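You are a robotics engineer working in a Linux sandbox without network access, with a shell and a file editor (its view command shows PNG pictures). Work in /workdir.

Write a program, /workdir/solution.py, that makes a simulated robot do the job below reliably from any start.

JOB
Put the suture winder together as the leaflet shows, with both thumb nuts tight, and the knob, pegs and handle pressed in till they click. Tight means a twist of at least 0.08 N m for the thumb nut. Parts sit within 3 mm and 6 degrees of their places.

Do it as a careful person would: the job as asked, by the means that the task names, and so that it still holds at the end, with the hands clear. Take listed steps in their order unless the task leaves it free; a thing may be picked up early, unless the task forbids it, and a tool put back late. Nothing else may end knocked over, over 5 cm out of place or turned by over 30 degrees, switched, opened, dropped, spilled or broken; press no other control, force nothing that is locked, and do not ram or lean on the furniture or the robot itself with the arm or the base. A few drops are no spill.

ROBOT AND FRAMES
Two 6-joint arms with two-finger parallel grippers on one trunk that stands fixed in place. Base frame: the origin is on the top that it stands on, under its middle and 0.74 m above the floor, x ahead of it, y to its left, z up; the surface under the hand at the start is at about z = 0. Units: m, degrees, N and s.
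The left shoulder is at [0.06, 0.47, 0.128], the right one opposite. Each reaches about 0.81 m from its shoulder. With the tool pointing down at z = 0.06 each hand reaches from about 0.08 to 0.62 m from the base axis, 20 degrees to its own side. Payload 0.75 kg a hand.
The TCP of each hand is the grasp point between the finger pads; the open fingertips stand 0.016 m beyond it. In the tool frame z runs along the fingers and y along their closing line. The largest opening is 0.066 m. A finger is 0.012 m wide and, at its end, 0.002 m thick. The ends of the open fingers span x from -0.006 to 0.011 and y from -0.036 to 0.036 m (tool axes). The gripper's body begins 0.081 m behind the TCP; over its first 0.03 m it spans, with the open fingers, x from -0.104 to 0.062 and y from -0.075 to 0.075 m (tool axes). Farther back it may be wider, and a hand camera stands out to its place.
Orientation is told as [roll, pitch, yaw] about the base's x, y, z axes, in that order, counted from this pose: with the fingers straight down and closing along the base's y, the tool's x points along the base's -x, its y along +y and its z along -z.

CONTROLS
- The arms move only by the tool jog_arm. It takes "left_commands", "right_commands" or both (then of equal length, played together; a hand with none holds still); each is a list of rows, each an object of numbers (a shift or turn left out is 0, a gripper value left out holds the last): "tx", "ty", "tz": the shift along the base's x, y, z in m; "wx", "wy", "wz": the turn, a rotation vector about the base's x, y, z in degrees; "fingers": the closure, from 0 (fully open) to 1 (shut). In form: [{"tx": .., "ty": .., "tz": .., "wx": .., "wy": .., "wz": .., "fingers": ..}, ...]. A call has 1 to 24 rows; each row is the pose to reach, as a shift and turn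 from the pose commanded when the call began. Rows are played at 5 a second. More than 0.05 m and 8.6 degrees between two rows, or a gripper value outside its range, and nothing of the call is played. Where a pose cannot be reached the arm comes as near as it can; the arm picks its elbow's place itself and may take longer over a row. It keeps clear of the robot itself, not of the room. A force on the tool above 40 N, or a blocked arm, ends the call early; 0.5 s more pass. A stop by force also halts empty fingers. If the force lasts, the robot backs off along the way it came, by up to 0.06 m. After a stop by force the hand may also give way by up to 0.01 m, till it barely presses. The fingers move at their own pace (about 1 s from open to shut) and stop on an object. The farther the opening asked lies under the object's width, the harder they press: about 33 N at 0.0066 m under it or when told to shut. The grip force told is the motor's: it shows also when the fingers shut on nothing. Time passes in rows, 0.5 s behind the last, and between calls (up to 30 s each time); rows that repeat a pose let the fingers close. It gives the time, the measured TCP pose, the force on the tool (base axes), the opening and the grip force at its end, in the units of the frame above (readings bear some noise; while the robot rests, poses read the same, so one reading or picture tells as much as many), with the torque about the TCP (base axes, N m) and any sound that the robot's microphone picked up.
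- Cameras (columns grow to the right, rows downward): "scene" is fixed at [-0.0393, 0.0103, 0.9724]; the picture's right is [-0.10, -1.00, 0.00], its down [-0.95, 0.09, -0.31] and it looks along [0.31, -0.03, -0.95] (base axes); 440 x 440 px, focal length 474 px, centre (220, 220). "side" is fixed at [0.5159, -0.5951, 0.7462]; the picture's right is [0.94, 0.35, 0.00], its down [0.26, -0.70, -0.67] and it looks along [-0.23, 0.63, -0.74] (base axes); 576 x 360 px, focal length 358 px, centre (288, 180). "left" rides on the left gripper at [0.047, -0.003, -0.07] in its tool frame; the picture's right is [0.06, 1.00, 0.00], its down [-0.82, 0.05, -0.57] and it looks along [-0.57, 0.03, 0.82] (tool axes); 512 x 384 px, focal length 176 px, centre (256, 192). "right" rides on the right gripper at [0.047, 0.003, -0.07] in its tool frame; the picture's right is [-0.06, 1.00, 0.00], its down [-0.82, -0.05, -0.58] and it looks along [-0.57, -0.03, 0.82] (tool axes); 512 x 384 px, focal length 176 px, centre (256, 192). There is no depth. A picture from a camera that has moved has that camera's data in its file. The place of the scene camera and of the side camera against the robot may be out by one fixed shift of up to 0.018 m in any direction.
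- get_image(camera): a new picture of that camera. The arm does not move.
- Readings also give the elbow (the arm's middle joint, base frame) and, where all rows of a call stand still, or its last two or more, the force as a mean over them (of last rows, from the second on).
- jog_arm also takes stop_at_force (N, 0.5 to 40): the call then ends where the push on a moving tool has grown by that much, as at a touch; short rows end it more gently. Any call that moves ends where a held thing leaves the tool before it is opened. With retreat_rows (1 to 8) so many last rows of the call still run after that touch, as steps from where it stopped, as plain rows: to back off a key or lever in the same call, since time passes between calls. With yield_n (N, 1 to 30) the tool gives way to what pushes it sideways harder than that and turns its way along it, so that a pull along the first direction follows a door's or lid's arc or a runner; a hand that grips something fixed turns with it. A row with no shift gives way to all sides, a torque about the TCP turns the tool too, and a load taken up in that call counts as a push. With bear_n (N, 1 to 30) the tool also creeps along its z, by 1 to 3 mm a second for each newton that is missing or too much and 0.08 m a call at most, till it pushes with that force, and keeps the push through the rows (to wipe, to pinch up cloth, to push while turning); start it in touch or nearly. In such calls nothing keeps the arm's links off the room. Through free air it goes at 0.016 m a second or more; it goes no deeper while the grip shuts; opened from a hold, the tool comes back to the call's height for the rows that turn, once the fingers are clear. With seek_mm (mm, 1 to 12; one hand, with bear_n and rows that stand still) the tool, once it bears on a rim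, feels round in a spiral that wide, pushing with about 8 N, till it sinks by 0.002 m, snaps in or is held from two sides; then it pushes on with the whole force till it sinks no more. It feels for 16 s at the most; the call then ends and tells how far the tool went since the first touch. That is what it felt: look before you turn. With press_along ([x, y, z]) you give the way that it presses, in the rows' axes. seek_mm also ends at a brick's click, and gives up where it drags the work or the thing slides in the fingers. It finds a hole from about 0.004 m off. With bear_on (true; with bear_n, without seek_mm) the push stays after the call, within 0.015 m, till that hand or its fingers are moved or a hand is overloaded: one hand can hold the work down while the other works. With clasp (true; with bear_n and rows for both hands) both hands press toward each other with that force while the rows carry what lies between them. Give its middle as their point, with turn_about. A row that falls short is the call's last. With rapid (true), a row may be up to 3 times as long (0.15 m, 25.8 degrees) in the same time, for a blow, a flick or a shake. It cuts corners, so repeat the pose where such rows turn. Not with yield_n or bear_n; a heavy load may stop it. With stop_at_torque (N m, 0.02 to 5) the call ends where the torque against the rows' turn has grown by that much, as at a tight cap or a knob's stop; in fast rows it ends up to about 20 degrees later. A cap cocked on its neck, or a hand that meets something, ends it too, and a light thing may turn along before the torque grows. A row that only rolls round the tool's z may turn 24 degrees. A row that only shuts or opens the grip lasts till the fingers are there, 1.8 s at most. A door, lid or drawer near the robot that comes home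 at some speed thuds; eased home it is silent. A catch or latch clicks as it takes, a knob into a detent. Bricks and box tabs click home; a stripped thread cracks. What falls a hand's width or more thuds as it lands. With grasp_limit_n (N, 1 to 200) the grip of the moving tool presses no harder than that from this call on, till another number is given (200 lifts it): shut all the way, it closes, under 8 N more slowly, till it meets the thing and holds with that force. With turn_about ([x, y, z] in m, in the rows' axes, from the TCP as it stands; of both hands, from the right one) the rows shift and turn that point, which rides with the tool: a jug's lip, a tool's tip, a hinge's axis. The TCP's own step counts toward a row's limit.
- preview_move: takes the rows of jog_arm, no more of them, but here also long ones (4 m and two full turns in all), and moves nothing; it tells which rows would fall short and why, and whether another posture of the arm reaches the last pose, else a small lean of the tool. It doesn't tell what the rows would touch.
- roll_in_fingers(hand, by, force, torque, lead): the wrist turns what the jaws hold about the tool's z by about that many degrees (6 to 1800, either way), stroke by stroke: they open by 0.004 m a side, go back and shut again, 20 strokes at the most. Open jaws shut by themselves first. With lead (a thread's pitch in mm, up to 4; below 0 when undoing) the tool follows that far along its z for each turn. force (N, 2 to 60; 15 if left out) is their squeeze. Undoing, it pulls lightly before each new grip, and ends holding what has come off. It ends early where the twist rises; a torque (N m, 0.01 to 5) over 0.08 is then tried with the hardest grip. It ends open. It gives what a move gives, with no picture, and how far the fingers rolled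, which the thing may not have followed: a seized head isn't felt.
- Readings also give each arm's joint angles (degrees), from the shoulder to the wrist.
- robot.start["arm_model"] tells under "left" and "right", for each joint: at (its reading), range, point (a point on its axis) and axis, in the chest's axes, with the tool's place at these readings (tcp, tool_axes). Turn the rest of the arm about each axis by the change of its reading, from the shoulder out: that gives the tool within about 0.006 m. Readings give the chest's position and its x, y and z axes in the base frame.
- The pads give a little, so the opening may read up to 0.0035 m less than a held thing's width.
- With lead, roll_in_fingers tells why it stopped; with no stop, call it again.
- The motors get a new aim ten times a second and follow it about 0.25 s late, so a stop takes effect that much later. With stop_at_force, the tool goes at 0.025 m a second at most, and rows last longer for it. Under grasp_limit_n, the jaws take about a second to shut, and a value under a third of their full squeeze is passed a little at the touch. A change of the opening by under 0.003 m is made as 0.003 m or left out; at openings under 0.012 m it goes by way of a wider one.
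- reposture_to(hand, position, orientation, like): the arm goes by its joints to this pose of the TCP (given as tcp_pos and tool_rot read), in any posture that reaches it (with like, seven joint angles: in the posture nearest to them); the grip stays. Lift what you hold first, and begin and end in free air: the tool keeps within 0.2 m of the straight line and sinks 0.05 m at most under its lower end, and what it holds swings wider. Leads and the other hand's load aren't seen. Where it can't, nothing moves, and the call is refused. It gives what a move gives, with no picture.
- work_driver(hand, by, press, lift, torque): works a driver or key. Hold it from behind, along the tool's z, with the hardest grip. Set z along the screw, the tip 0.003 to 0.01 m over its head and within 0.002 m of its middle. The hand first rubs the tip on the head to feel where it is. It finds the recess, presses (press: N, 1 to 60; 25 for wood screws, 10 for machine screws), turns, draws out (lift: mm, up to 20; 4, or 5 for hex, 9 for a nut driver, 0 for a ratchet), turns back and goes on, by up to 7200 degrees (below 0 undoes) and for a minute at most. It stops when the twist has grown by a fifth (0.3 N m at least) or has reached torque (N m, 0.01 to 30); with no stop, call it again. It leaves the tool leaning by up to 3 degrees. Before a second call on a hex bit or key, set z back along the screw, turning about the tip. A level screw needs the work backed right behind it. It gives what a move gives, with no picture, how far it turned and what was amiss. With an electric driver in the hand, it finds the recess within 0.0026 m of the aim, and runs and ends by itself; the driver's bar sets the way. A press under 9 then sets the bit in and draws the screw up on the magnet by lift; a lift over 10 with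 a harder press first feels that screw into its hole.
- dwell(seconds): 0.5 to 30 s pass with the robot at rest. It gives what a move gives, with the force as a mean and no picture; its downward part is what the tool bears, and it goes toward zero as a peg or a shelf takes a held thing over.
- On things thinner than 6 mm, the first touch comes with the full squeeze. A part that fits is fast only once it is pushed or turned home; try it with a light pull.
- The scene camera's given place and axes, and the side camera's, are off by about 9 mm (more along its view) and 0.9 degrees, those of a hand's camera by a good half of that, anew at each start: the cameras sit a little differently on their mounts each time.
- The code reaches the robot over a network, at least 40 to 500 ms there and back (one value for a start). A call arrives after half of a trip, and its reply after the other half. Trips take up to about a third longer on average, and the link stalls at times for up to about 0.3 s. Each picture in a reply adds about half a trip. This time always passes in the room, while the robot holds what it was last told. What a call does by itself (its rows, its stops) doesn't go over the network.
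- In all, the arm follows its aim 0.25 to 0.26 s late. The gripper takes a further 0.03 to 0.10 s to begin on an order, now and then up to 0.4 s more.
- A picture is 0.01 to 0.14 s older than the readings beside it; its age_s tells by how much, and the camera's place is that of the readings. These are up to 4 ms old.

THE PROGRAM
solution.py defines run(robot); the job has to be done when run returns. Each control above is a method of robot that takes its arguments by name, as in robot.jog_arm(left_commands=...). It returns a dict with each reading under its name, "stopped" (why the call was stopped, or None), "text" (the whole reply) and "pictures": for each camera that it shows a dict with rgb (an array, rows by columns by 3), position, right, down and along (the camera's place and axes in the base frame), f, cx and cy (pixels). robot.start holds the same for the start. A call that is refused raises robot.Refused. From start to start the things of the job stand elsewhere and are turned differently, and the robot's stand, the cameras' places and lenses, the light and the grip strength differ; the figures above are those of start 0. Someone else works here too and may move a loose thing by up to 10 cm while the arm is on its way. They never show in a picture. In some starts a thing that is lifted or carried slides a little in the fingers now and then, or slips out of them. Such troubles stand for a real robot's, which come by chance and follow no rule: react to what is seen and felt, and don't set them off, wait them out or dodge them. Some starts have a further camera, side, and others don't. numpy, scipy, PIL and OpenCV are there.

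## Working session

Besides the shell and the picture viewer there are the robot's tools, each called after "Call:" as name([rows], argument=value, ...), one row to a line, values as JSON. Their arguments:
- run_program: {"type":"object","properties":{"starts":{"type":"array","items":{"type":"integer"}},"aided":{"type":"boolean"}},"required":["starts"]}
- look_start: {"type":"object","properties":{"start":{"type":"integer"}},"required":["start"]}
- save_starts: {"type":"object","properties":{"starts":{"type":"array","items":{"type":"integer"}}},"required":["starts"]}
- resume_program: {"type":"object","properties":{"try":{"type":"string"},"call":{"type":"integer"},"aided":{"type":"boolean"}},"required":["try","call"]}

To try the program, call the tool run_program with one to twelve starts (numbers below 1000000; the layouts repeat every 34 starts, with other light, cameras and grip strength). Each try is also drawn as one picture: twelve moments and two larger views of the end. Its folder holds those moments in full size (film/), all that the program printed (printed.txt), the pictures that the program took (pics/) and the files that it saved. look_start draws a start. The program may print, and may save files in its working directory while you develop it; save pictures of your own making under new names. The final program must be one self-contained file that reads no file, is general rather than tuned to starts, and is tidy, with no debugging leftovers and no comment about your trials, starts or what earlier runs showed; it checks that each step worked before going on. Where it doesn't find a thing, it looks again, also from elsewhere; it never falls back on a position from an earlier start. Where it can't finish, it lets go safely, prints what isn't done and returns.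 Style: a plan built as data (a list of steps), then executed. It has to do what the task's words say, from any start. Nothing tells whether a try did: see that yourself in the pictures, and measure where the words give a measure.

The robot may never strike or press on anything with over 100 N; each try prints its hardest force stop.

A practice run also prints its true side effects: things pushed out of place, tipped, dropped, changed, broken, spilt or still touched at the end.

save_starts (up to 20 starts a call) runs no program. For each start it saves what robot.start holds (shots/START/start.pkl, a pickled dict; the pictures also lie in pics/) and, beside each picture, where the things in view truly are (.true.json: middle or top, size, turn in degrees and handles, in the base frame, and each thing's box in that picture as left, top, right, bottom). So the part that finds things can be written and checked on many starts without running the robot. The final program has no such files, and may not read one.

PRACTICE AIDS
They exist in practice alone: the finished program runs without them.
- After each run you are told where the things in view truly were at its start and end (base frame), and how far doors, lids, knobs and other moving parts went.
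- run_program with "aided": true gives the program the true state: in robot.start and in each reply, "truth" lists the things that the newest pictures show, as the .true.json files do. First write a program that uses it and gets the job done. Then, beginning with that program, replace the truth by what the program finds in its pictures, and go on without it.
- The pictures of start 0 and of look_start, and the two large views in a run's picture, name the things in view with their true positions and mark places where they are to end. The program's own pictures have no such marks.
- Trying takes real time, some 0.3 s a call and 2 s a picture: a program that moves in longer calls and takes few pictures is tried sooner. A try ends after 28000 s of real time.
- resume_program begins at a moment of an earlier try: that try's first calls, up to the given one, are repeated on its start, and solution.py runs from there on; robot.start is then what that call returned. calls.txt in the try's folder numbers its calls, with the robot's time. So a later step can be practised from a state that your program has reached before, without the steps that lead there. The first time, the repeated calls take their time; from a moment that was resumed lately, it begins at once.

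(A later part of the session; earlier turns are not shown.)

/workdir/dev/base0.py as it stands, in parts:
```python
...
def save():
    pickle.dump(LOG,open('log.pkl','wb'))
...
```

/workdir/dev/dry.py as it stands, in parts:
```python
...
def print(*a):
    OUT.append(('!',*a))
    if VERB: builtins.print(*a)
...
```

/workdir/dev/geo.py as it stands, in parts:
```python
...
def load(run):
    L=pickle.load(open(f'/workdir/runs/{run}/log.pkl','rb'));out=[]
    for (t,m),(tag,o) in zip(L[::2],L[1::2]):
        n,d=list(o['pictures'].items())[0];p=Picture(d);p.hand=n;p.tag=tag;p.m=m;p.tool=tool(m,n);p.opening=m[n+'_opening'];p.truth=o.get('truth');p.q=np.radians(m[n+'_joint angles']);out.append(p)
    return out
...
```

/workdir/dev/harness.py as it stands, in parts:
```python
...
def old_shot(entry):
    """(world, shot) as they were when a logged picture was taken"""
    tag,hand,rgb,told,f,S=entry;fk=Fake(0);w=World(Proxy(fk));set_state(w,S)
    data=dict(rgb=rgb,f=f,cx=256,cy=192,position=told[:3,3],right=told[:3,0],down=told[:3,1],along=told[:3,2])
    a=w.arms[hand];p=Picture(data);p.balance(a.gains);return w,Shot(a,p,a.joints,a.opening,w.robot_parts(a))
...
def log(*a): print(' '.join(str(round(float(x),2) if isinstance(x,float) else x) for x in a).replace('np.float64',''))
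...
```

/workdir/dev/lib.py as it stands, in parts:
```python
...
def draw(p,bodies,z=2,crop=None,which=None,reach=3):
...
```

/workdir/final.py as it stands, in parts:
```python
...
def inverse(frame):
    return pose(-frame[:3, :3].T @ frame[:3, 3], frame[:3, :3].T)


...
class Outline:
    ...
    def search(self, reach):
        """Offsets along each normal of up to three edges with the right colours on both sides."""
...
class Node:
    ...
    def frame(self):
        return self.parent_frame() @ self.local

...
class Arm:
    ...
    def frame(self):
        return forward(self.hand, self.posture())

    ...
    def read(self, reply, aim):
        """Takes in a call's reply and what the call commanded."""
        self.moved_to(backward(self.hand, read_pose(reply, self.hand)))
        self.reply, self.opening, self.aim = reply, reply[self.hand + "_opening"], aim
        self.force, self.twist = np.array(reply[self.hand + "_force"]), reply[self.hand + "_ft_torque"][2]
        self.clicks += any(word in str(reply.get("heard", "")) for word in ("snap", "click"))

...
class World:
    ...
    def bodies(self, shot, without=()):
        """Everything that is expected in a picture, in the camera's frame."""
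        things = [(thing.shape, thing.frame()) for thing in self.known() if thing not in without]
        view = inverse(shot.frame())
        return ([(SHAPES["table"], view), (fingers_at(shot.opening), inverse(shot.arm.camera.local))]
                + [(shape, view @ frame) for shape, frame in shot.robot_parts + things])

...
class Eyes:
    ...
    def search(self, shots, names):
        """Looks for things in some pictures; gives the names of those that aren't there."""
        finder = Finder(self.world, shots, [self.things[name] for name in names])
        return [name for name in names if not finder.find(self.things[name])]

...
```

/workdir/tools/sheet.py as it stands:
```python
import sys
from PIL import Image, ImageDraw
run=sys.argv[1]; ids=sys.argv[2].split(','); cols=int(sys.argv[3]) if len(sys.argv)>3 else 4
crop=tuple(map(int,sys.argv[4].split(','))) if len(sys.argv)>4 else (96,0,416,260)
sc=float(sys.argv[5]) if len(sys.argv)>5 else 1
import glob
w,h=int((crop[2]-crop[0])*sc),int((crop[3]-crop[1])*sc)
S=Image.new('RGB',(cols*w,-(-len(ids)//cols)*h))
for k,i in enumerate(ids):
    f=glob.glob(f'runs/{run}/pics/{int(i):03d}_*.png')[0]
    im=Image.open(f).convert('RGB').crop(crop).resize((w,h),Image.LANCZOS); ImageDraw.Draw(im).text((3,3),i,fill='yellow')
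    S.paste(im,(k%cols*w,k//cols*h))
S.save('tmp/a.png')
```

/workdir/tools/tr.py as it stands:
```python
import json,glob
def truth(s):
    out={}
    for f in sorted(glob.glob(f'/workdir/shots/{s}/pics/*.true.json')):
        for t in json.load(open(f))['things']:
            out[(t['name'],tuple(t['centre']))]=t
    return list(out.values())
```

```bash
cd /workdir && cat src/c_vision.py; cat src/g_arm.py | sed -n 1,244p
```

```text
# ---------------------------------------------------------------- pictures and edges in them

EDGE_NOISE = 0.3


def hue(rgb):
    """Log brightness and two log colour ratios: the ratios hardly change in a shadow."""
    logs = np.log(np.maximum(rgb, 0) + 10.0)
    return np.stack([logs.mean(-1), logs[..., 0] - logs[..., 1], logs[..., 2] - logs[..., 1]], -1)


def misfit(hues, paint):
    """Squared distance, in spreads, of hues from what a paint looks like."""
    return np.square((hues - PAINT_MEAN[paint]) / PAINT_SPREAD[paint]).sum(-1)


def gleaming_misfit(hues, paint):
    """The misfit, allowing for brass that mirrors the light."""
    return np.minimum(misfit(hues, paint), np.where(paint == PAINT["brass"], misfit(hues, PAINT["glare"]) + 2, np.inf))


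DISTINCT = misfit(PAINT_MEAN[:, None], np.arange(len(PAINTS))) > 1
DISTINCT = DISTINCT | DISTINCT.T
DISTINCT[PAINT["mask"]] = DISTINCT[:, PAINT["mask"]] = False


class Picture:
    def __init__(self, data):
        self.rgb = np.asarray(data["rgb"], np.float32)
        self.f, self.centre = float(data["f"]), np.array([data["cx"], data["cy"]]) - 0.5
        self.size = np.array(self.rgb.shape[1::-1])
        axes = np.array([data["right"], data["down"], data["along"]]).T
        self.told = pose(data["position"], Rotation.from_matrix(axes).as_matrix())
        self.smooth = cv2.GaussianBlur(self.rgb, (0, 0), 0.6)

    def balance(self, gains):
        self.smooth = self.smooth * np.float32(gains)

    def project(self, points):
        return points[..., :2] / np.maximum(points[..., 2:], 1e-3) * self.f + self.centre

    def rays(self, pixels):
        flat = (np.asarray(pixels, float) - self.centre) / self.f
        return np.concatenate([flat, np.ones_like(flat[..., :1])], -1)

    def inside(self, pixels, margin):
        return ((pixels > margin) & (pixels < self.size - 1 - margin)).all(-1)

    def colours(self, pixels):
        pixels = pixels.astype(np.float32)
        return cv2.remap(self.smooth, pixels[..., 0], pixels[..., 1], cv2.INTER_CUBIC,
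                         borderMode=cv2.BORDER_REPLICATE)


def cast(bodies, rays):
    """Depth and paint seen along rays; bodies are (shape, pose in the camera's frame)."""
    depth, paint = np.full(len(rays), np.inf), np.full(len(rays), PAINT["any"])
    lengths = np.linalg.norm(rays, axis=1)
    for shape, frame in bodies:
        middle = carry(frame, shape.middle)
        near = np.flatnonzero((np.linalg.norm(np.cross(rays, middle), axis=1) < shape.radius * lengths))
        if len(near):
            found, colour = shape.hit(inverse(frame)[:3, 3], rays[near] @ frame[:3, :3])
            first = found < depth[near]
            depth[near[first]], paint[near[first]] = found[first], colour[first]
    return depth, paint


class Outline:
    """Points on a body's visible edges between two paints, with the picture's edges found near each."""

    CLEAR = 1.8

    def __init__(self, picture, shape, frame, bodies, reach, spacing=3.0):
        self.picture = picture
        self.key = shape.sample(inverse(frame)[:3, 3], spacing / picture.f)
        self.points, tangents = shape.points(*self.key)
        seen = carry(frame, self.points)
        self.pixels = picture.project(seen)
        tangents = tangents / np.linalg.norm(tangents, axis=1, keepdims=True)
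        run = picture.project(seen + 1e-4 * tangents @ frame[:3, :3].T) - self.pixels
        self.normals = run[:, ::-1] * [1, -1] / (np.linalg.norm(run, axis=1, keepdims=True) + 1e-12)
        self.sides = np.zeros((len(seen), 2), int)
        self.keep((seen[:, 2] > 0.015) & picture.inside(self.pixels, 4))
        for offset in (0.15, self.CLEAR):
            probes = self.pixels[:, None] + np.array([-offset, offset])[:, None] * self.normals[:, None]
            depth, paint = (a.reshape(-1, 2) for a in cast(bodies, picture.rays(probes).reshape(-1, 3)))
            if offset < 1:
                own = shape.edges[self.key[0], 1:2] == paint
                gap = depth - carry(frame, self.points)[:, 2:]
                self.sides = paint
                self.keep(DISTINCT[tuple(paint.T)] & (own & (abs(gap) < 3 * MM)).any(1) & (gap > -3 * MM).all(1))
            else:
                self.keep((paint == self.sides).all(1))
        self.found = self.search(reach) if len(self.points) else np.zeros((0, 3))

    def keep(self, chosen):
        self.key = tuple(part[chosen] for part in self.key)
        self.points, self.pixels = self.points[chosen], self.pixels[chosen]
        self.normals, self.sides = self.normals[chosen], self.sides[chosen]

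    def search(self, reach):
        """Offsets along each normal of up to three edges with the right colours on both sides."""
        steps = np.arange(-np.ceil(reach) - 3, np.ceil(reach) + 3.1, 0.5)
        line = self.pixels[:, None] + steps[:, None] * self.normals[:, None]
        beside = 0.8 * self.normals[:, None, ::-1] * [1, -1]
        profile = sum(self.picture.colours(line + k * beside) for k in (-1, 0, 1)) / 3
        before, after = profile[:, :-8], profile[:, 8:]
        jump = np.linalg.norm(after - before, axis=2)
        slope = np.linalg.norm(profile[:, 5:-3] - profile[:, 3:-5], axis=2)
        first, second = self.sides[:, :1], self.sides[:, 1:]
        a, b = hue(before), hue(after)
        misfits = np.array([gleaming_misfit(a, first), gleaming_misfit(b, second)])
        swapped = gleaming_misfit(a, second) + gleaming_misfit(b, first) - misfits.sum(0)
        good = (misfits.max(0) < 22) & (swapped > 2) & (jump > 0.1 * np.linalg.norm(before + after + 60, axis=2) / 2)
        left, middle, right = slope[:, :-2], slope[:, 1:-1], slope[:, 2:]
        score = np.where((middle > left) & (middle >= right) & good[:, 1:-1] & (middle > 0.2 * jump[:, 1:-1]),
                         middle * np.minimum(swapped[:, 1:-1], 30), 0)
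        place = steps[5:-5] + 0.25 * (left - right) / np.minimum(left - 2 * middle + right, -1e-6)
        best = np.argsort(-score, axis=1)[:, :3]
        score, place = np.take_along_axis(score, best, 1), np.take_along_axis(place, best, 1)
        return np.where(score > 0.3 * score[:, :1] + 1e-9, place, 1e3)

    def offsets(self, frame):
        """How far along its normal each point lies, with the body at frame, from where it was sampled."""
        return ((self.picture.project(carry(frame, self.points)) - self.pixels) * self.normals).sum(1)

    def errors(self, offsets):
        gaps = offsets[:, None] - self.found
        return np.take_along_axis(gaps, abs(gaps).argmin(1)[:, None], 1)[:, 0]



    def slopes(self, frame):
        """Change of each offset with a nudge of the frame."""
        seen = carry(frame, self.points)
        push = np.c_[self.normals, -(self.normals * seen[:, :2]).sum(1) / seen[:, 2]] * self.picture.f / seen[:, 2:]
        return np.c_[push, np.cross(seen - frame[:3, 3], push)]

    def weights(self):
        """Points on one edge share their error, so a long edge counts for less than its points."""
        return self.sharpness() / (1 + np.bincount(self.key[0])[self.key[0]] / 6) / EDGE_NOISE ** 2

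    def sharpness(self):
        """Steel and glossy sides mirror what is around them, so their edges say little."""
        return np.where(np.isin(self.sides, (PAINT["steel"], PAINT["gloss"])).any(1), 0.08, 1)


@dataclass
class Fit:
    frame: np.ndarray
    information: np.ndarray
    pull: np.ndarray
    points: int
    share: float
    plain_share: float


def fit(picture, shape, expected, covariance, others):
    """The pose near the expected one (camera axes) at which the shape's outline lies on the picture's edges."""
    values, vectors = np.linalg.eigh(covariance)
    spread = vectors * np.sqrt(values.clip(1e-14))
    guesses = np.random.default_rng(0).normal(size=(200, 6)) * np.linspace(0, 1.6, 200)[:, None]
    depth = max(norm(carry(expected, shape.middle)) - 0.5 * shape.radius, 0.06)
    blur = (norm(spread[:3]) + norm(spread[3:]) * (shape.radius + norm(shape.middle))) * picture.f / depth
    reach, step, frame = float(np.clip(1.5 * blur, 3, 30)), np.zeros(6), expected
    for attempt in range(6):
        outline = Outline(picture, shape, frame, others + [(shape, frame)], reach)
        if len(outline.points) < 8:
            return Fit(expected, np.zeros((6, 6)), np.zeros(6), 0, 0, 0)
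        slopes, weights = outline.slopes(frame) @ spread, outline.weights()

        def errors_at(steps):
            gaps = ((steps - step) @ slopes.T)[..., None] - outline.found
            return np.take_along_axis(gaps, abs(gaps).argmin(-1)[..., None], -1)[..., 0]

        def costs_at(steps, scale):
            return (weights * (1 - 1 / (1 + (errors_at(steps) / scale) ** 2))).sum(1) * 0.5 + (steps ** 2).sum(1)

        steps = guesses[np.argsort(costs_at(guesses, reach / 4))[:10]] if attempt == 0 else step[None]
        for scale in np.geomspace(max(reach / 3, 1), 0.6, 7):
            errors = errors_at(steps)
            trust = weights / (1 + (errors / scale) ** 2) ** 2
            normal = slopes.T @ (trust[..., None] * slopes) + np.eye(6)
            steps = steps - np.linalg.solve(normal, ((trust * errors) @ slopes + steps)[..., None])[..., 0]
        best = costs_at(steps, 0.7).argmin()
        errors, trust, moved = errors_at(steps)[best], trust[best], abs(slopes @ (steps[best] - step)).max()
        step = steps[best]
        frame = nudged(expected, spread @ step)
        if reach <= 3 and moved < 1.5:
            break
        reach = float(np.clip(moved / 2, 3, max(3, reach * 0.7)))
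    slopes = outline.slopes(frame)
    information = slopes.T @ (trust[:, None] * slopes)
    pull = information @ spread @ step - slopes.T @ (trust * errors)
    close = abs(errors) < 0.8
    return Fit(frame, information, pull, len(errors), np.average(close, weights=outline.sharpness()), close.mean())


# ---------------------------------------------------------------- moving an arm

ROW_KEYS = ("tx", "ty", "tz", "wx", "wy", "wz")
JOINT_ERRORS = np.diag(np.radians([1.0, 0.8, 0.8, 2.0, 2.0, 2.0]) ** 2)
JOINT_PLAY = np.diag(np.radians([0.05, 0.05, 0.07, 0.1, 0.1, 0.07]) ** 2)
MOUNT_ERRORS = spread_of((5, 4, 6), 0.35)
STIFFNESS = np.array([140.0, 550.0, 450.0, 50.0, 90.0, 12.0])


class Trouble(Exception):
    """A step didn't work out; the text says how."""


class Stopped(Trouble):
    """A move ended early."""


class Slipped(Trouble):
    """A hand lost what it held."""


def call(robot, control, **arguments):
    try:
        return getattr(robot, control)(**arguments)
    except robot.Refused as refusal:
        raise Stopped(f"the robot refused {control} ({refusal})") from refusal


def within_reach(hand, postures):
    if not np.isfinite(postures).all():
        raise Trouble(f"the {hand} arm can't reach there")
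    return postures


def read_pose(reply, hand):
    rotation = Rotation.from_euler("xyz", reply[hand + "_tool_rot"], degrees=True).as_matrix()
    return pose(reply[hand + "_tcp_pos"], rotation @ TOOL_DOWN)


def usual_lags(hand, joints):
    """How far each joint's aim must lead it to turn it backward and forward, against friction and weight."""
    points, _, tool = chain(hand, joints)
    reach = np.hypot(*(0.4 * points[2] + 0.35 * points[4] + 0.25 * tool[:3, 3] - SHOULDERS[hand])[:2])
    return np.radians([[-0.2, -0.9 - 5.2 * reach, -0.85, -0.2, -0.2, -0.25], [0.2, -0.3, 0.0, 0.2, 0.1, 0.25]])


class Arm:
    """One arm: what it reads, what it was told, and where its tool truly is."""

    def __init__(self, robot, hand, belief):
        self.robot, self.hand, self.belief = robot, hand, belief
        self.errors, self.play = JointErrors(belief, JOINT_ERRORS), JointErrors(belief, JOINT_PLAY)
        self.joints = self.aim = backward(hand, read_pose(robot.start, hand))
        self.opening = robot.start[hand + "_opening"]
        self.told_mount = inverse(read_pose(robot.start, hand)) @ Picture(robot.start["pictures"][hand]).told
        self.camera = Node(belief, self, self.told_mount, MOUNT_ERRORS)
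        self.fingers = Node(belief, self, np.eye(4), np.zeros((6, 6)))
        self.extra_lags = np.zeros((2, 6))
        self.gains, self.trail = np.ones(3), []
        self.partner, self.held, self.held_width, self.clicks = None, None, 0.0, 0
        self.reply, self.force, self.twist = robot.start, np.zeros(3), 0.0

    def forget(self):
        self.belief.reset(self.errors, JOINT_ERRORS)
        self.belief.reset(self.camera, MOUNT_ERRORS)

    def posture(self):
        """The true joint angles."""
        return self.joints + self.errors.angles + self.play.angles

    def frame(self):
        return forward(self.hand, self.posture())

    def motion(self, point):
        out = np.zeros((6, len(self.belief.covariance)))
        out[:, self.errors.slot] = out[:, self.play.slot] = jacobian(self.hand, self.posture(), point)
        return out

    def balls(self, opening=None):
        """Balls, in tool axes, that cover the hand and what it holds."""
        balls = hand_balls(self.opening if opening is None else opening)
        if self.held:
            points = carry(self.held.local, self.held.shape.skin(0.008)[0])
            balls = np.vstack([balls, np.c_[points, np.full(len(points), 0.002)]])
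        return balls

    def moved_to(self, joints):
        kept = np.exp(-abs(joints - self.joints).sum() / (25 * DEG) - 0.05)
        self.play.angles *= kept
        self.belief.reset(self.play, (1 - kept ** 2) * JOINT_PLAY, kept)
        self.joints = joints

    def read(self, reply, aim):
        """Takes in a call's reply and what the call commanded."""
        self.moved_to(backward(self.hand, read_pose(reply, self.hand)))
        self.reply, self.opening, self.aim = reply, reply[self.hand + "_opening"], aim
        self.force, self.twist = np.array(reply[self.hand + "_force"]), reply[self.hand + "_ft_torque"][2]
        self.clicks += any(word in str(reply.get("heard", "")) for word in ("snap", "click"))

    def check_hold(self, reply):
        if self.held and (self.opening < 0.4 * self.held_width or "left the tool" in str(reply["stopped"])):
            raise Slipped(f"the {self.release().name} slipped out of the {self.hand} hand")

    def release(self):
        thing, self.held = self.held, None
        thing.put(None, thing.frame(), spread_of(1.5, 2))
        return thing

    def lags(self):
        return usual_lags(self.hand, self.joints) + self.extra_lags

    def still(self):
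        """The aim at which the arm neither sinks nor rises."""
        return self.joints + self.lags().mean(0)

    def take_aim(self, aim):
        """Sets the command outright, by the joints."""
        tool = forward(self.hand, within_reach(self.hand, aim))
        angles = Rotation.from_matrix(tool[:3, :3] @ TOOL_DOWN).as_euler("xyz", degrees=True)
        self.read(call(self.robot, "reposture_to", hand=self.hand, position=tool[:3, 3].tolist(),
                       orientation=angles.tolist(), like=list(self.reply[self.hand + "_joint angles"])), aim)

    def settle(self, reply):
        """Stops and the robot's own routines shift the command by an unknown amount: sets one that holds still."""
        self.read(reply, self.aim)
        self.take_aim(self.still())

    def act(self, tool, **options):
        """Calls one of the robot's own routines."""
        reply = call(self.robot, tool, **options)
        for arm in (self, self.partner)[:1 + ("passed its limit" in str(reply["stopped"]))]:
            arm.settle(reply)
        self.check_hold(reply)

    def rows(self, aims, opening=None):
        start = forward(self.hand, self.aim)
        rows = [dict(zip(ROW_KEYS, (difference(tool, start) / np.repeat([1, DEG], 3)).tolist()))
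                for tool in forward(self.hand, within_reach(self.hand, aims))]
        if opening is not None:
            for row in rows:
                row["fingers"] = float(np.clip(1 - opening / FULL_OPENING, 0, 1))
        return rows

    def paced(self, aims, pace):
        """Aims along the way through the given ones, with no more than `pace` metres of travel for each row."""
        way = np.vstack([self.aim, aims])
        fine = np.vstack([np.linspace(a, b, 12, endpoint=False) for a, b in zip(way, way[1:])] + [way[-1]])
        tools = forward(self.hand, fine)
        turns = Rotation.from_matrix(tools[1:, :3, :3] @ tools[:-1, :3, :3].swapaxes(1, 2)).magnitude()
        shifts = np.linalg.norm(np.diff(tools[:, :3, 3], axis=0), axis=1)
        swings = abs(np.diff(fine, axis=0) / [1, 1, 1, 1.3, 1.3, 1.3]).max(1)
        run = np.r_[0, np.cumsum(np.max([shifts / pace, turns / (7 * DEG), swings / (6 * DEG)], 0) + 1e-9)]
        marks = np.linspace(0, run[-1], int(np.ceil(run[-1])) + 1)[1:]
        return np.stack([np.interp(marks, run, column) for column in fine.T], -1)

    def jog(self, aims, opening=None, rows=18, **options):
        """Plays one row for each aim, up to `rows` in a call; gives the reason if it is stopped."""
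        for batch in np.array_split(aims, int(np.ceil(len(aims) / rows))):
            if stopped := jog_together({self: batch}, opening, **options):
                return stopped
        return None

    def aims_for(self, postures):
        """Aims that lead the joints through true postures, allowing for their lag."""
        joints = np.asarray(postures) - self.errors.angles - self.play.angles
        lag, aims = self.aim - self.joints, []
        for before, after in zip(np.vstack([self.joints, joints]), joints):
            low, high = usual_lags(self.hand, after) + self.extra_lags
            share = (abs(after - before) / (0.08 * DEG)).clip(0, 1) ** 2
            lag = lag + share * (np.where(after > before, high, low) - lag)
            aims.append(after + lag)
        return np.array(aims)

    def follow(self, postures, pace=0.04, opening=None, learn=True):
        """Moves through true postures in free air."""
        start = self.posture()
        way = np.vstack([start, within_reach(self.hand, postures)])
        way = np.vstack([np.linspace(a, b, 2 + int(abs(b - a).max() / (3 * DEG)))[1:] for a, b in zip(way, way[1:])])
        aims = self.paced(self.aims_for(way), pace)
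        if stopped := self.jog(np.vstack([aims, aims[-1]]), opening):
            raise Stopped(f"the {self.hand} arm {stopped}")
        last_step = way[-1] - (way[-2] if len(way) > 1 else start)
        if learn:
            miss = (way[-1] - self.posture()).clip(-0.6 * DEG, 0.6 * DEG) * (abs(last_step) > 0.08 * DEG)
            self.extra_lags[(last_step > 0).astype(int), range(6)] += miss * [0.2, 0.6, 0.25, 0.1, 0.15, 0.1]
            self.extra_lags = self.extra_lags.clip(-1.5 * DEG, 1.5 * DEG)

    def line(self, goal, step=0.01):
        """True postures along the straight way from the tool's pose to goal."""
        start = self.frame()
        way = difference(goal, start)
        shares = np.linspace(0, 1, 2 + int(max(norm(way[:3]) / step, norm(way[3:]) / (3 * DEG))))[1:]
        postures = backward(self.hand, np.array([nudged(start, share * way) for share in shares]))
        if leeway(postures).min() < -8 * DEG or abs(np.diff(postures, axis=0, prepend=[self.posture()])).max() > 1:
            raise Trouble(f"the {self.hand} arm can't go straight there")
        return postures

    def slide(self, goal, pace=0.02, within=np.inf, **options):
        """Goes straight to a pose, and again if it ends further off than `within`, with ever more allowance."""
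        for allowance in (1, 1, 1.5, 1.5, 2, 2):
            self.follow(self.line(goal), pace, **options)
            if norm(difference(goal, self.frame())[:3]) < allowance * within:
                return

    def roll(self, angle, step=20 * DEG, **options):
        """Turns the last joint alone; gives the reason if it is stopped."""
        shares = np.linspace(0, 1, 1 + int(np.ceil(abs(angle) / step + 1e-6)))[1:]
        aims = self.aim + np.outer(shares * angle, np.eye(6)[5])
        return self.jog(aims, rows=int(min(170 * DEG / step, 16)), **options)

    def set_fingers(self, opening, **options):
        self.jog(np.tile(self.still(), (2, 1)), opening, **options)

    def give(self, force, point):
        """How far the aims must lead the joints for the hand to push with a force at a point."""
        return jacobian(self.hand, self.posture(), point)[:3].T @ force / STIFFNESS

    def leaning(self, tool, way):
        """The aim for a true pose at which each joint is about to give in to a move along `way`."""
        here, ahead = backward(self.hand, shifted(tool, np.outer((0, 0.002), way)))
        low, high = self.lags()
        share = ((ahead - here) / (0.16 * DEG) + 0.5).clip(0, 1)
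        return here - self.errors.angles - self.play.angles + low + share * (high - low)

    def eased(self):
        """The aim with the push taken off."""
        return self.joints + (self.aim - self.joints).clip(*self.lags())


def jog_together(aims, opening=None, **options):
    """Plays rows for one arm or both, as many for each; gives the reason if it is stopped."""
    first = next(iter(aims))
    commands = {arm.hand + "_commands": arm.rows(way, opening) for arm, way in aims.items()}
    reply = call(first.robot, "jog_arm", **commands, **options)
    if reply["stopped"]:
        for arm in (first, first.partner):
            arm.settle(reply)
    for arm, way in aims.items():
        if not reply["stopped"]:
            arm.read(reply, way[-1])
        arm.check_hold(reply)
    return reply["stopped"]
```

```bash
cd /workdir && python3 - <<'E' | cut -c1-200
import glob,re
for part in ('handle','first peg','second peg'):
    out=[]
    for f in sorted(glob.glob('runs/03[013]_*/dev.txt')):
        T=open(f).read()
        m=re.search(r'== mount '+part+r'.*?(?=\n== |\ncalls|\Z)',T,re.S)
        if not m: continue
        s=m.group(0)
        n=s.count('seek short'); mis=re.findall(r'Mishap with.*?: the \w+ ?\w* (.*?)\.',s)
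        pr=re.findall(r'press (\d+) ',s)
        hs=re.findall(r'holes (\S+)',s); sq=re.findall(r'square up (\S+)',s)
        if n or mis: out.append(f"{f.split('/')[1]} seeks {n} {mis} press {pr[-1:] } holes {hs} sq {sq}")
    print(part,len(glob.glob('runs/03[013]_*/dev.txt'))); print('\n'.join(out))
E
```

```text
handle 36
030_start0 seeks 1 [] press ['16'] holes ['0.0'] sq ['-1.81']
030_start23 seeks 1 [] press ['32'] holes ['0.0'] sq ['-8.93']
031_start13 seeks 1 [] press ['36'] holes ['0.0'] sq ['-7.75']
031_start22 seeks 1 [] press ['12'] holes ['0.0'] sq ['9.58']
033_start29 seeks 1 [] press ['20'] holes ['-3.0'] sq ['-0.82']
033_start39 seeks 1 [] press ['12'] holes ['3.0'] sq ['-8.33']
033_start42 seeks 0 ['nowhere to be seen', 'nowhere to be seen', 'nowhere to be seen', 'nowhere to be seen', 'nowhere to be seen'] press [] holes ['3.0', '3.0', '3.0', '3.0', '3.0'] sq []
first peg 36
033_start42 seeks 0 ['jog_arm (row 1 steps farther than a row can; nothing moved)'] press [] holes [] sq []
second peg 36
031_start18 seeks 0 ["isn't where it was seen", "isn't where it was seen", 'is nowhere to be seen', "isn't where it was seen", "isn't where it was seen"] press [] holes ['-3.0', '0.0', '0.0', '0.0', '
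033_start41 seeks 1 ['sticks'] press ['16'] holes ['-3.0', '-9.0'] sq ['6.11']
033_start42 seeks 1 ['jog_arm (row 1 steps farther than a row can; nothing moved)', 'sticks', 'nowhere to be seen', 'nowhere to be seen'] press [] holes [] sq []
```

```bash
cd /workdir && python3 - <<'E' | cut -c1-260
import glob,re,collections
for part in ('knob','handle','first peg','second peg'):
    C=collections.Counter();L=[];big=[];G=[];last=[]
    for f in sorted(glob.glob('runs/03[013]_*/dev.txt')):
        if '033_start42' in f: continue
        T=open(f).read()
        m=re.search(r'== mount '+part+r'.*?(?=\n== |\ncalls|\Z)',T,re.S)
        if not m: continue
        s=m.group(0)
        pr=re.findall(r'press (\d+) (\d+) short (\S+) off (\S+) F \[(.*?)\]',s)
        fe=re.findall(r'feed short (\S+)',s)
        G+=re.findall(r'closed \S+ (\S+)',s)[-1:]
        if not pr: C[0]+=1;continue
        C[int(pr[-1][0])]+=1;L.append(float(fe[-1]))
        if len(pr)>1: last.append(float(pr[-2][2]))
        if int(pr[-1][0])>=24: big.append(f.split('/')[1]+' '+' '.join(f"{p[2]}/{p[3]}[{' '.join(p[4].replace('.','').split())}]" for p in pr))
    print(part,sorted(C.items()));print(' stall',sorted(L));print(' before click',sorted(last));print('\n'.join(big))
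print(sorted(map(float,G)))
E
```

```text
knob [(8, 7), (12, 24), (16, 3), (20, 1)]
 stall [-0.7, -0.3, -0.1, 0.0, 0.1, 0.1, 0.1, 0.1, 0.2, 0.3, 0.3, 0.3, 0.3, 0.4, 0.4, 0.4, 0.4, 0.5, 0.5, 0.7, 0.7, 1.1, 1.6, 1.6, 1.6, 1.9, 2.0, 2.9, 5.2, 5.3, 5.4, 7.7, 7.7, 9.6, 10.7]
 before click [-2.8, -0.9, -0.8, -0.7, -0.6, -0.6, -0.5, -0.3, -0.2, -0.2, -0.2, -0.2, -0.2, -0.1, -0.1, -0.1, -0.0, 0.2, 0.2, 0.2, 0.3, 0.3, 0.4, 0.4, 0.4, 0.6, 0.6, 0.6, 0.7, 0.8, 1.2, 1.3, 2.0, 2.4, 3.5]

handle [(0, 1), (12, 14), (16, 17), (20, 1), (32, 1), (36, 1)]
 stall [-0.8, -0.5, -0.4, 0.3, 0.3, 0.4, 0.4, 0.5, 0.6, 0.6, 0.7, 0.8, 0.9, 0.9, 0.9, 1.1, 1.2, 1.2, 1.3, 1.3, 1.3, 1.4, 1.5, 1.6, 2.0, 2.0, 2.1, 2.5, 8.1, 8.4, 8.8, 9.6, 10.0, 10.0]
 before click [-3.6, -2.2, -2.2, -2.2, -1.8, -1.6, -1.4, -1.3, -1.3, -1.1, -1.1, -1.0, -1.0, -0.9, -0.9, -0.9, -0.8, -0.8, -0.8, -0.6, -0.5, -0.5, -0.4, -0.4, -0.3, -0.3, -0.2, -0.2, 0.0, -0.0, -0.0, 0.1, 0.6, 1.7]
030_start23 -0.8/4.4[5 -2 8] -1.2/4.5[2 -1 10] -1.9/4.4[2 -2 12] -1.9/4.3[2 -1 16] -2.0/4.1[-1 -2 18] -2.0/3.9[-2 -3 20] -2.2/3.6[5 -4 24] -3.3/2.5[-1 -4 24]
031_start13 1.4/7.2[1 -0 8] 1.1/7.0[2 -1 12] 0.9/7.1[4 0 15] 0.5/6.9[-3 -1 17] 0.2/6.7[0 1 19] -1.6/5.6[3 2 22] -2.6/5.0[2 1 25] -3.6/5.0[4 2 28] -4.5/4.5[-3 2 30]
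first peg [(0, 3), (4, 2), (8, 7), (12, 14), (16, 8), (20, 1)]
 stall [1.6, 1.8, 2.0, 2.0, 2.1, 2.1, 2.3, 2.4, 2.6, 2.7, 2.8, 2.8, 3.0, 3.0, 3.1, 3.1, 3.2, 3.4, 3.4, 3.6, 3.6, 3.7, 3.7, 3.7, 4.0, 4.0, 4.1, 4.3, 4.4, 4.6, 4.9, 6.6]
 before click [-0.8, -0.4, -0.4, -0.3, 0.1, 0.1, 0.2, 0.2, 0.3, 0.3, 0.5, 0.6, 0.6, 0.8, 0.9, 0.9, 1.0, 1.0, 1.0, 1.2, 1.2, 1.3, 1.8, 1.9, 2.2, 2.2, 2.4, 2.5, 2.6, 2.9]

second peg [(0, 1), (8, 6), (12, 19), (16, 6), (20, 2), (28, 1)]
 stall [1.1, 1.6, 1.9, 2.0, 2.0, 2.1, 2.2, 2.2, 2.4, 2.4, 2.4, 2.4, 2.4, 2.4, 2.6, 2.6, 2.7, 2.9, 2.9, 3.0, 3.2, 3.4, 3.5, 3.5, 3.5, 3.6, 3.6, 3.8, 3.8, 3.9, 4.1, 4.1, 4.2, 5.8]
 before click [-1.1, -0.3, -0.2, -0.1, -0.1, -0.0, 0.1, 0.1, 0.2, 0.3, 0.3, 0.3, 0.4, 0.4, 0.4, 0.5, 0.5, 0.6, 0.9, 1.0, 1.1, 1.2, 1.3, 1.3, 1.4, 1.6, 1.7, 1.8, 1.8, 1.9, 1.9, 2.2, 2.2, 3.3]
033_start35 4.3/0.8[3 5 11] 3.3/0.9[-2 -4 9] 3.0/0.9[2 4 17] 2.8/0.9[-6 -11 11] 2.9/1.2[3 6 19] 1.0/1.0[4 7 16] -1.3/0.7[8 14 21]
[22.6, 24.4, 24.9, 25.3, 25.6, 26.0, 27.7, 27.7, 28.7, 29.7, 30.2, 30.9, 32.6, 32.7, 32.7, 32.7, 32.7, 32.7, 32.8, 32.8, 32.8, 32.8, 32.9, 32.9, 33.0, 33.0, 33.0, 33.0, 33.0, 33.1, 33.1, 33.2, 33.4, 33.7]
```

```bash
cd /workdir && cat src/f_belief.py src/a2_paint.py; cat dev/show.py | cut -c1-200; nproc; free -g | head -2
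```

```text
# ---------------------------------------------------------------- where everything is believed to be

class Belief:
    """A Kalman filter over the arms' joint errors, the cameras' mounts and the things' poses."""

    def __init__(self):
        self.unknowns, self.covariance = [], np.zeros((0, 0))

    def add(self, unknown, covariance):
        unknown.slot = slice(len(self.covariance), len(self.covariance) + 6)
        self.unknowns.append(unknown)
        self.covariance = np.pad(self.covariance, (0, 6))
        self.reset(unknown, covariance)

    def reset(self, unknown, covariance, kept=0.0):
        """Scales down what is known of one unknown and adds new doubt."""
        self.covariance[unknown.slot] *= kept
        self.covariance[:, unknown.slot] *= kept
        self.covariance[unknown.slot, unknown.slot] += covariance

    def sensitivity(self, node, viewer):
        """Change of a node's pose in the viewer's axes with every unknown."""
        origin = node.frame()[:3, 3]
        return both(viewer.frame()[:3, :3].T) @ (node.motion(origin) - viewer.motion(origin))

    def doubt(self, node, viewer):
        slopes = self.sensitivity(node, viewer)
        return slopes @ self.covariance @ slopes.T

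    def update(self, node, viewer, found, noise=spread_of(0.1, 0.05)):
        slopes = self.sensitivity(node, viewer)
        shared = self.covariance @ slopes.T
        gain = shared @ np.linalg.inv(np.eye(6) + found.information @ (slopes @ shared + noise))
        self.covariance -= gain @ found.information @ shared.T
        self.covariance = (self.covariance + self.covariance.T) / 2
        step = gain @ found.pull
        for unknown in self.unknowns:
            unknown.correct(step[unknown.slot])


class JointErrors:
    def __init__(self, belief, covariance):
        self.angles = np.zeros(6)
        belief.add(self, covariance)

    def correct(self, step):
        self.angles += step


class Node:
    """A pose relative to a parent: another node, an arm's tool, or None for the robot's base frame."""

    def __init__(self, belief, parent, local, covariance):
        self.belief, self.parent, self.local = belief, parent, local
        belief.add(self, covariance)

    def parent_frame(self):
        return self.parent.frame() if self.parent else np.eye(4)

    def frame(self):
        return self.parent_frame() @ self.local

    def correct(self, step):
        self.local = nudged(self.local, step)

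    def motion(self, point):
        """Shift of a point that rides with this node, and the node's turn, for each unknown."""
        out = self.parent.motion(point) if self.parent else np.zeros((6, len(self.belief.covariance)))
        out[:, self.slot] += self.own_motion(point, self.parent_frame())
        return out

    def own_motion(self, point, parent_frame):
        lever = np.eye(6)
        lever[:3, 3:] = -crossing(point - (parent_frame @ self.local)[:3, 3])
        return lever @ both(parent_frame[:3, :3])


class Thing(Node):
    def __init__(self, belief, name, kind):
        super().__init__(belief, None, np.eye(4), np.zeros((6, 6)))
        self.name, self.kind, self.looks, self.letdowns = name, kind, 0, []
        self.known = self.ends_known = False

    @property
    def shape(self):
        return SHAPES[self.kind]

    def middle(self):
        return carry(self.frame(), self.shape.middle)

    def letdowns_at(self, frame):
        """How often a hand has set out for the thing at about this pose since it was last taken."""
        return sum(norm(carry(frame, self.shape.middle) - spot) < 0.016 for spot in self.letdowns)

    def put(self, parent, frame, covariance):
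        """Takes the thing to be at frame and to go with parent; the doubt is in the parent's axes."""
        self.parent, self.known = parent, True
        self.local = inverse(self.parent_frame()) @ frame
        self.belief.reset(self, np.zeros((6, 6)))
        self.loosen(covariance)

    def loosen(self, covariance):
        """Adds doubt about the thing's middle and about its turn round that."""
        lever = np.eye(6)
        lever[:3, 3:] = crossing(self.local[:3, :3] @ self.shape.middle)
        self.belief.reset(self, lever @ covariance @ lever.T, kept=1.0)

    def points(self):
        return carry(self.frame(), self.shape.skin(0.008 if self.kind == "leaflet" else 0.003)[0])


# ---------------------------------------------------------------- paints

# Mean and spread of (log brightness, log red/green, log blue/green), with the table's colour as the reference.
TABLE_COLOUR = np.array([140.0, 172.0, 155.0])
PAINTS = {
    "any": ((4.9, -0.05, 0.0), (0.5, 0.5, 0.5)),
    "mask": ((3.7, -0.04, -0.03), (0.4, 0.1, 0.1)),
    "finger": ((3.7, -0.06, -0.04), (0.33, 0.08, 0.08)),
    "table": ((4.9, -0.19, -0.1), (0.33, 0.05, 0.05)),
    "blue": ((4.35, -0.15, 0.3), (0.3, 0.07, 0.09)),
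    "navy": ((3.95, -0.22, 0.35), (0.35, 0.09, 0.1)),
    "white": ((5.1, 0.0, -0.01), (0.3, 0.045, 0.05)),
    "gloss": ((5.0, -0.06, -0.03), (0.35, 0.1, 0.1)),
    "paper": ((5.0, 0.0, -0.02), (0.35, 0.05, 0.06)),
    "red": ((4.25, 0.88, -0.12), (0.35, 0.2, 0.11)),
    "brass": ((4.25, 0.18, -0.9), (0.33, 0.12, 0.24)),
    "glare": ((5.4, 0.04, -0.35), (0.2, 0.07, 0.25)),
    "yellow": ((4.25, 0.0, -1.15), (0.42, 0.07, 0.28)),
    "wood": ((4.65, 0.22, -0.33), (0.33, 0.06, 0.08)),
    "black": ((3.85, -0.02, -0.04), (0.38, 0.1, 0.13)),
    "steel": ((4.7, -0.03, -0.07), (0.42, 0.13, 0.16)),
    "print": ((4.75, -0.02, -0.05), (0.3, 0.07, 0.07)),
    "white hole": ((4.1, 0.02, -0.03), (0.4, 0.06, 0.07)),
    "red hole": ((3.1, 0.95, -0.05), (0.35, 0.22, 0.12)),
    "brass hole": ((3.4, 0.08, -0.92), (0.27, 0.13, 0.2)),
    "wood hole": ((3.6, 0.28, -0.42), (0.42, 0.09, 0.12)),
    "navy hole": ((3.3, -0.2, 0.2), (0.4, 0.12, 0.18)),
}
PAINT = {name: number for number, name in enumerate(PAINTS)}
PAINT_MEAN, PAINT_SPREAD = np.array(list(PAINTS.values())).swapaxes(0, 1)
# usage: show.py run 'tag:thing:half:index,...' -> tmp/a.png
exec(open('/workdir/dev/lib.py').read());exec(open('/workdir/dev/harness.py').read())
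L=pickle.load(open(f'/workdir/runs/{sys.argv[1]}/log.pkl','rb'));ims=[];lab=[];S=L['shots']
if len(sys.argv)<3: print([(i,e[0],e[1][0]) for i,e in enumerate(S)]);sys.exit()
for spec in sys.argv[2].split(','):
    i,name,half,*raw=spec.split(':');half=int(half);w,sh=old_shot(S[int(i)]);t=w.things[name];r=w.outline_fit(sh,t)
    c=sh.picture.project(carry(inverse(sh.frame()),t.middle())).astype(int).clip(half,[512-half,384-half]) if half<192 else np.array([256,192]);z=int(np.ceil(180/half))
    B=w.bodies(sh);im=draw(sh.picture,B,z,(c[0]-half,c[1]-half,c[0]+half,c[1]+half),[(SHAPES['table'],None)] if raw==['r'] else B if raw==['a'] else [(t.shape,inverse(sh.frame())@t.frame())])
    ims.append(cv2.resize(im,(360,360),interpolation=cv2.INTER_AREA));lab.append(f'{i} {name} '+(f'{r.share:.2f} {r.points}' if r else 'none'))
sheet(ims,'/workdir/tmp/a.png',min(4,len(ims)),lab)
2
               total        used        free      shared  buff/cache   available
Mem:               3           0           3           0           0           3
```

```bash
cd /workdir && cat > dev/pegset.py <<'E'
# collects the in-hand peg and handle shots of the logged runs -> tmp/held.pkl
import pickle,glob
out=[]
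for f in sorted(glob.glob('/workdir/runs/03[013]_*/log.pkl')):
    if '033_start42' in f: continue
    S=pickle.load(open(f,'rb'))['shots']
    for i,e in enumerate(S):
        held=e[5]['arms'][e[1]]['held']
        if held in('first peg','second peg','handle'): out.append((f.split('/')[-2],i,held,e))
pickle.dump(out,open('/workdir/tmp/held.pkl','wb'));print(len(out))
E
python3 dev/pegset.py; ls -la tmp/held.pkl
cat > tmp/p1.py <<'E'
exec(open('/workdir/dev/lib.py').read());exec(open('/workdir/dev/harness.py').read())
H=[h for h in pickle.load(open('/workdir/tmp/held.pkl','rb')) if 'peg' in h[2]]
ims=[];lab=[]
for run_,i,name,e in H[1::12][:24]:
    w,sh=old_shot(e);t=w.things[name];B=w.bodies(sh)
    im=draw(sh.picture,B,3,(216,125,296,275),[(t.shape,inverse(sh.frame())@t.frame())])
    raw=cv2.resize(e[2][125:275,216:296],None,fx=3,fy=3,interpolation=cv2.INTER_CUBIC)
    ims.append(cv2.resize(np.hstack([raw,im]),(320,300),interpolation=cv2.INTER_AREA));lab.append(f'{run_[4:]} {i}')
sheet(ims[:16],'/workdir/tmp/a.png',4,lab[:16])
E
python3 tmp/p1.py | cut -c1-200 | tail -5
```

```text
452
-rw-r--r-- 1 agent agent 337672058 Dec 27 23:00 tmp/held.pklTraceback (most recent call last):
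  File "/workdir/tmp/p1.py", line 1, in <module>
    exec(open('/workdir/dev/lib.py').read());exec(open('/workdir/dev/harness.py').read())
    ~~~~^^^^^^^^^^^^^^^^^^^^^^^^^^^^^^^^^^^^
  File "<string>", line 3, in <module>
  File "/workdir/tools/sheet.py", line 3, in <module>
    run=sys.argv[1]; ids=sys.argv[2].split(','); cols=int(sys.argv[3]) if len(sys.argv)>3 else 4
        ~~~~~~~~^^^
IndexError: list index out of range
```

View /workdir/tmp/a.png

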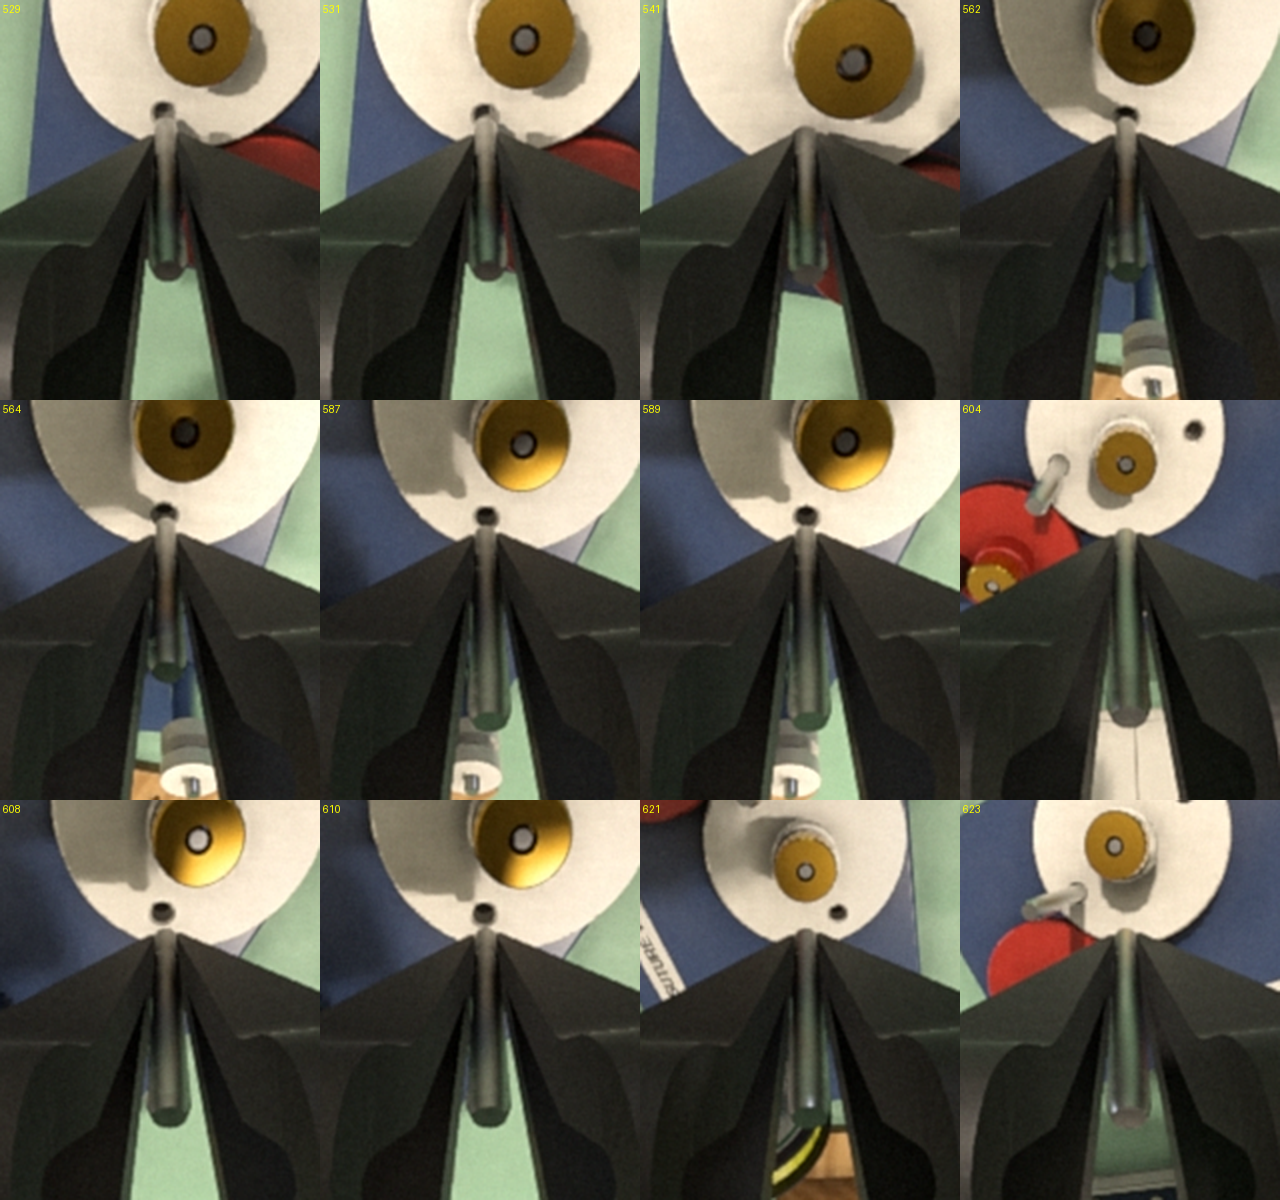

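```bash
cd /workdir && cat dev/lib.py | cut -c1-220; ls tools tools/__pycache__ 2>/dev/null; grep -rhn "sheet(" dev/*.py tools/*.py tmp/*.py | grep -v "^.*def " | sed 's/.*sheet(/sheet(/' | cut -c1-80 | sort | uniq | head
```

```text
import pickle,sys,time,glob,os
sys.path.insert(0,'/workdir/tools')
from sheet import sheet
from tr import truth
for f in sorted(glob.glob('/workdir/src/*.py'),key=lambda f:(lambda b:b[0]+(b[1] if b[1]!='_' else '0'))(os.path.basename(f))): exec(compile(open(f).read(),f,'exec'))
np.set_printoptions(precision=2,suppress=True,linewidth=200)
U6=np.array([MM]*3+[DEG]*3)
def rd(o,n): return pose(o[n+'_tcp_pos'],Rotation.from_euler('xyz',o[n+'_tool_rot'],degrees=True).as_matrix()@TOOL_DOWN)
def draw(p,bodies,z=2,crop=None,which=None,reach=3):
    im=cv2.resize(p.rgb.astype(np.uint8),None,fx=z,fy=z,interpolation=cv2.INTER_CUBIC)
    for sh,T in (which or bodies):
        if sh is SHAPES['table'] or isinstance(sh,Balls): continue
        o=Outline(p,sh,T,bodies,reach)
        if not len(o.points): continue
        for u,n,ee in zip(o.pixels,o.normals,o.errors(np.zeros(len(o.points)))):
            c=(0,255,0) if abs(ee)<0.7 else (255,160,0) if abs(ee)<100 else (255,0,255)
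            P=lambda u:tuple((((u+.5)*z-.5)*16).astype(int))
            if .7<abs(ee)<100: cv2.line(im,P(u),P(u-n*ee),c,1,cv2.LINE_AA,4)
            cv2.circle(im,P(u),14,c,-1,cv2.LINE_AA,4)
    if crop is not None: im=im[crop[1]*z:crop[3]*z,crop[0]*z:crop[2]*z]
    return np.ascontiguousarray(im)
KIND={'winder base':'base','yellow line reel':'reel','reel axle':'axle','guide roller':'roller','winding wheel':'winding wheel','crank wheel':'crank wheel','axle knob':'knob','thumb nut':'nut','winding peg':'peg','crank 
def true_frames(TR):
    """start poses from a truth list -> {name: frame}"""
    out={};rest=[t for t in TR if t['name']=='spool rest']
    for t in TR:
        k=KIND[t['name']];R=rz(t['yaw']*DEG)
        if k in('reel','axle','knob'): R=rz(rest[0]['yaw']*DEG)@ry((-90 if k=='axle' else 90)*DEG)
        if k=='handle': R=R@rx(-90*DEG)
        T=pose(t['centre']-R@SHAPES[k].middle,R)
        if k in('base','rest','block','leaflet'): T=pose((*t['centre'][:2],0),R)
        out[[n for n in THINGS if THINGS[n]==k and n not in out][0]]=T
    return out
tools:
__pycache__
build.py
ed.py
mont.py
plot.py
rolls.py
sheet.py
stat.py
tr.py

tools/__pycache__:
sheet.cpython-313.pyc
tr.cpython-313.pyc
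sheet([draw(P[i],P[i].outs,3,(100,0,420,220)) for i in(0,5,8,9,22,23)],'tmp/a.pn
sheet([draw(p,p.outs,1) for p in P[::2]][:16],'tmp/a.png',4)
sheet([draw(p,p.outs,2) for p in(P[0],P[2],S[1],S[int(np.argmin(q))])],'tmp/a.pn
sheet([rect(P[i],xs[i],par['h']) for i in(3,5,21,27)],'tmp/b.png',2)
sheet(ims,'/workdir/tmp/a.png',min(4,len(ims)),lab)
sheet(ims,'tmp/a.png',2)
sheet(ims,'tmp/a.png',4)
sheet(ims,'tmp/a.png',6)
sheet(ims,'tmp/a.png',8)
sheet(ims,'tmp/b.png',4)
```

```bash
cd /workdir && mv tools/sheet.py tools/pics.py && cat > tools/sheet.py <<'E'
import numpy as np
from PIL import Image, ImageDraw
def sheet(ims,path,cols,labels=None):
    ims=[i if isinstance(i,Image.Image) else Image.fromarray(np.asarray(i).clip(0,255).astype(np.uint8)) for i in ims]
    w,h=max(i.width for i in ims),max(i.height for i in ims)
    S=Image.new('RGB',(cols*w,-(-len(ims)//cols)*h))
    for k,i in enumerate(ims):
        S.paste(i,(k%cols*w,k//cols*h))
        if labels: ImageDraw.Draw(S).text((k%cols*w+3,k//cols*h+3),str(labels[k]),fill='yellow')
    S.save(path)
E
rm -f tools/__pycache__/sheet*; python3 tmp/p1.py | cut -c1-200 | tail -5
```

```text
(no output)
```

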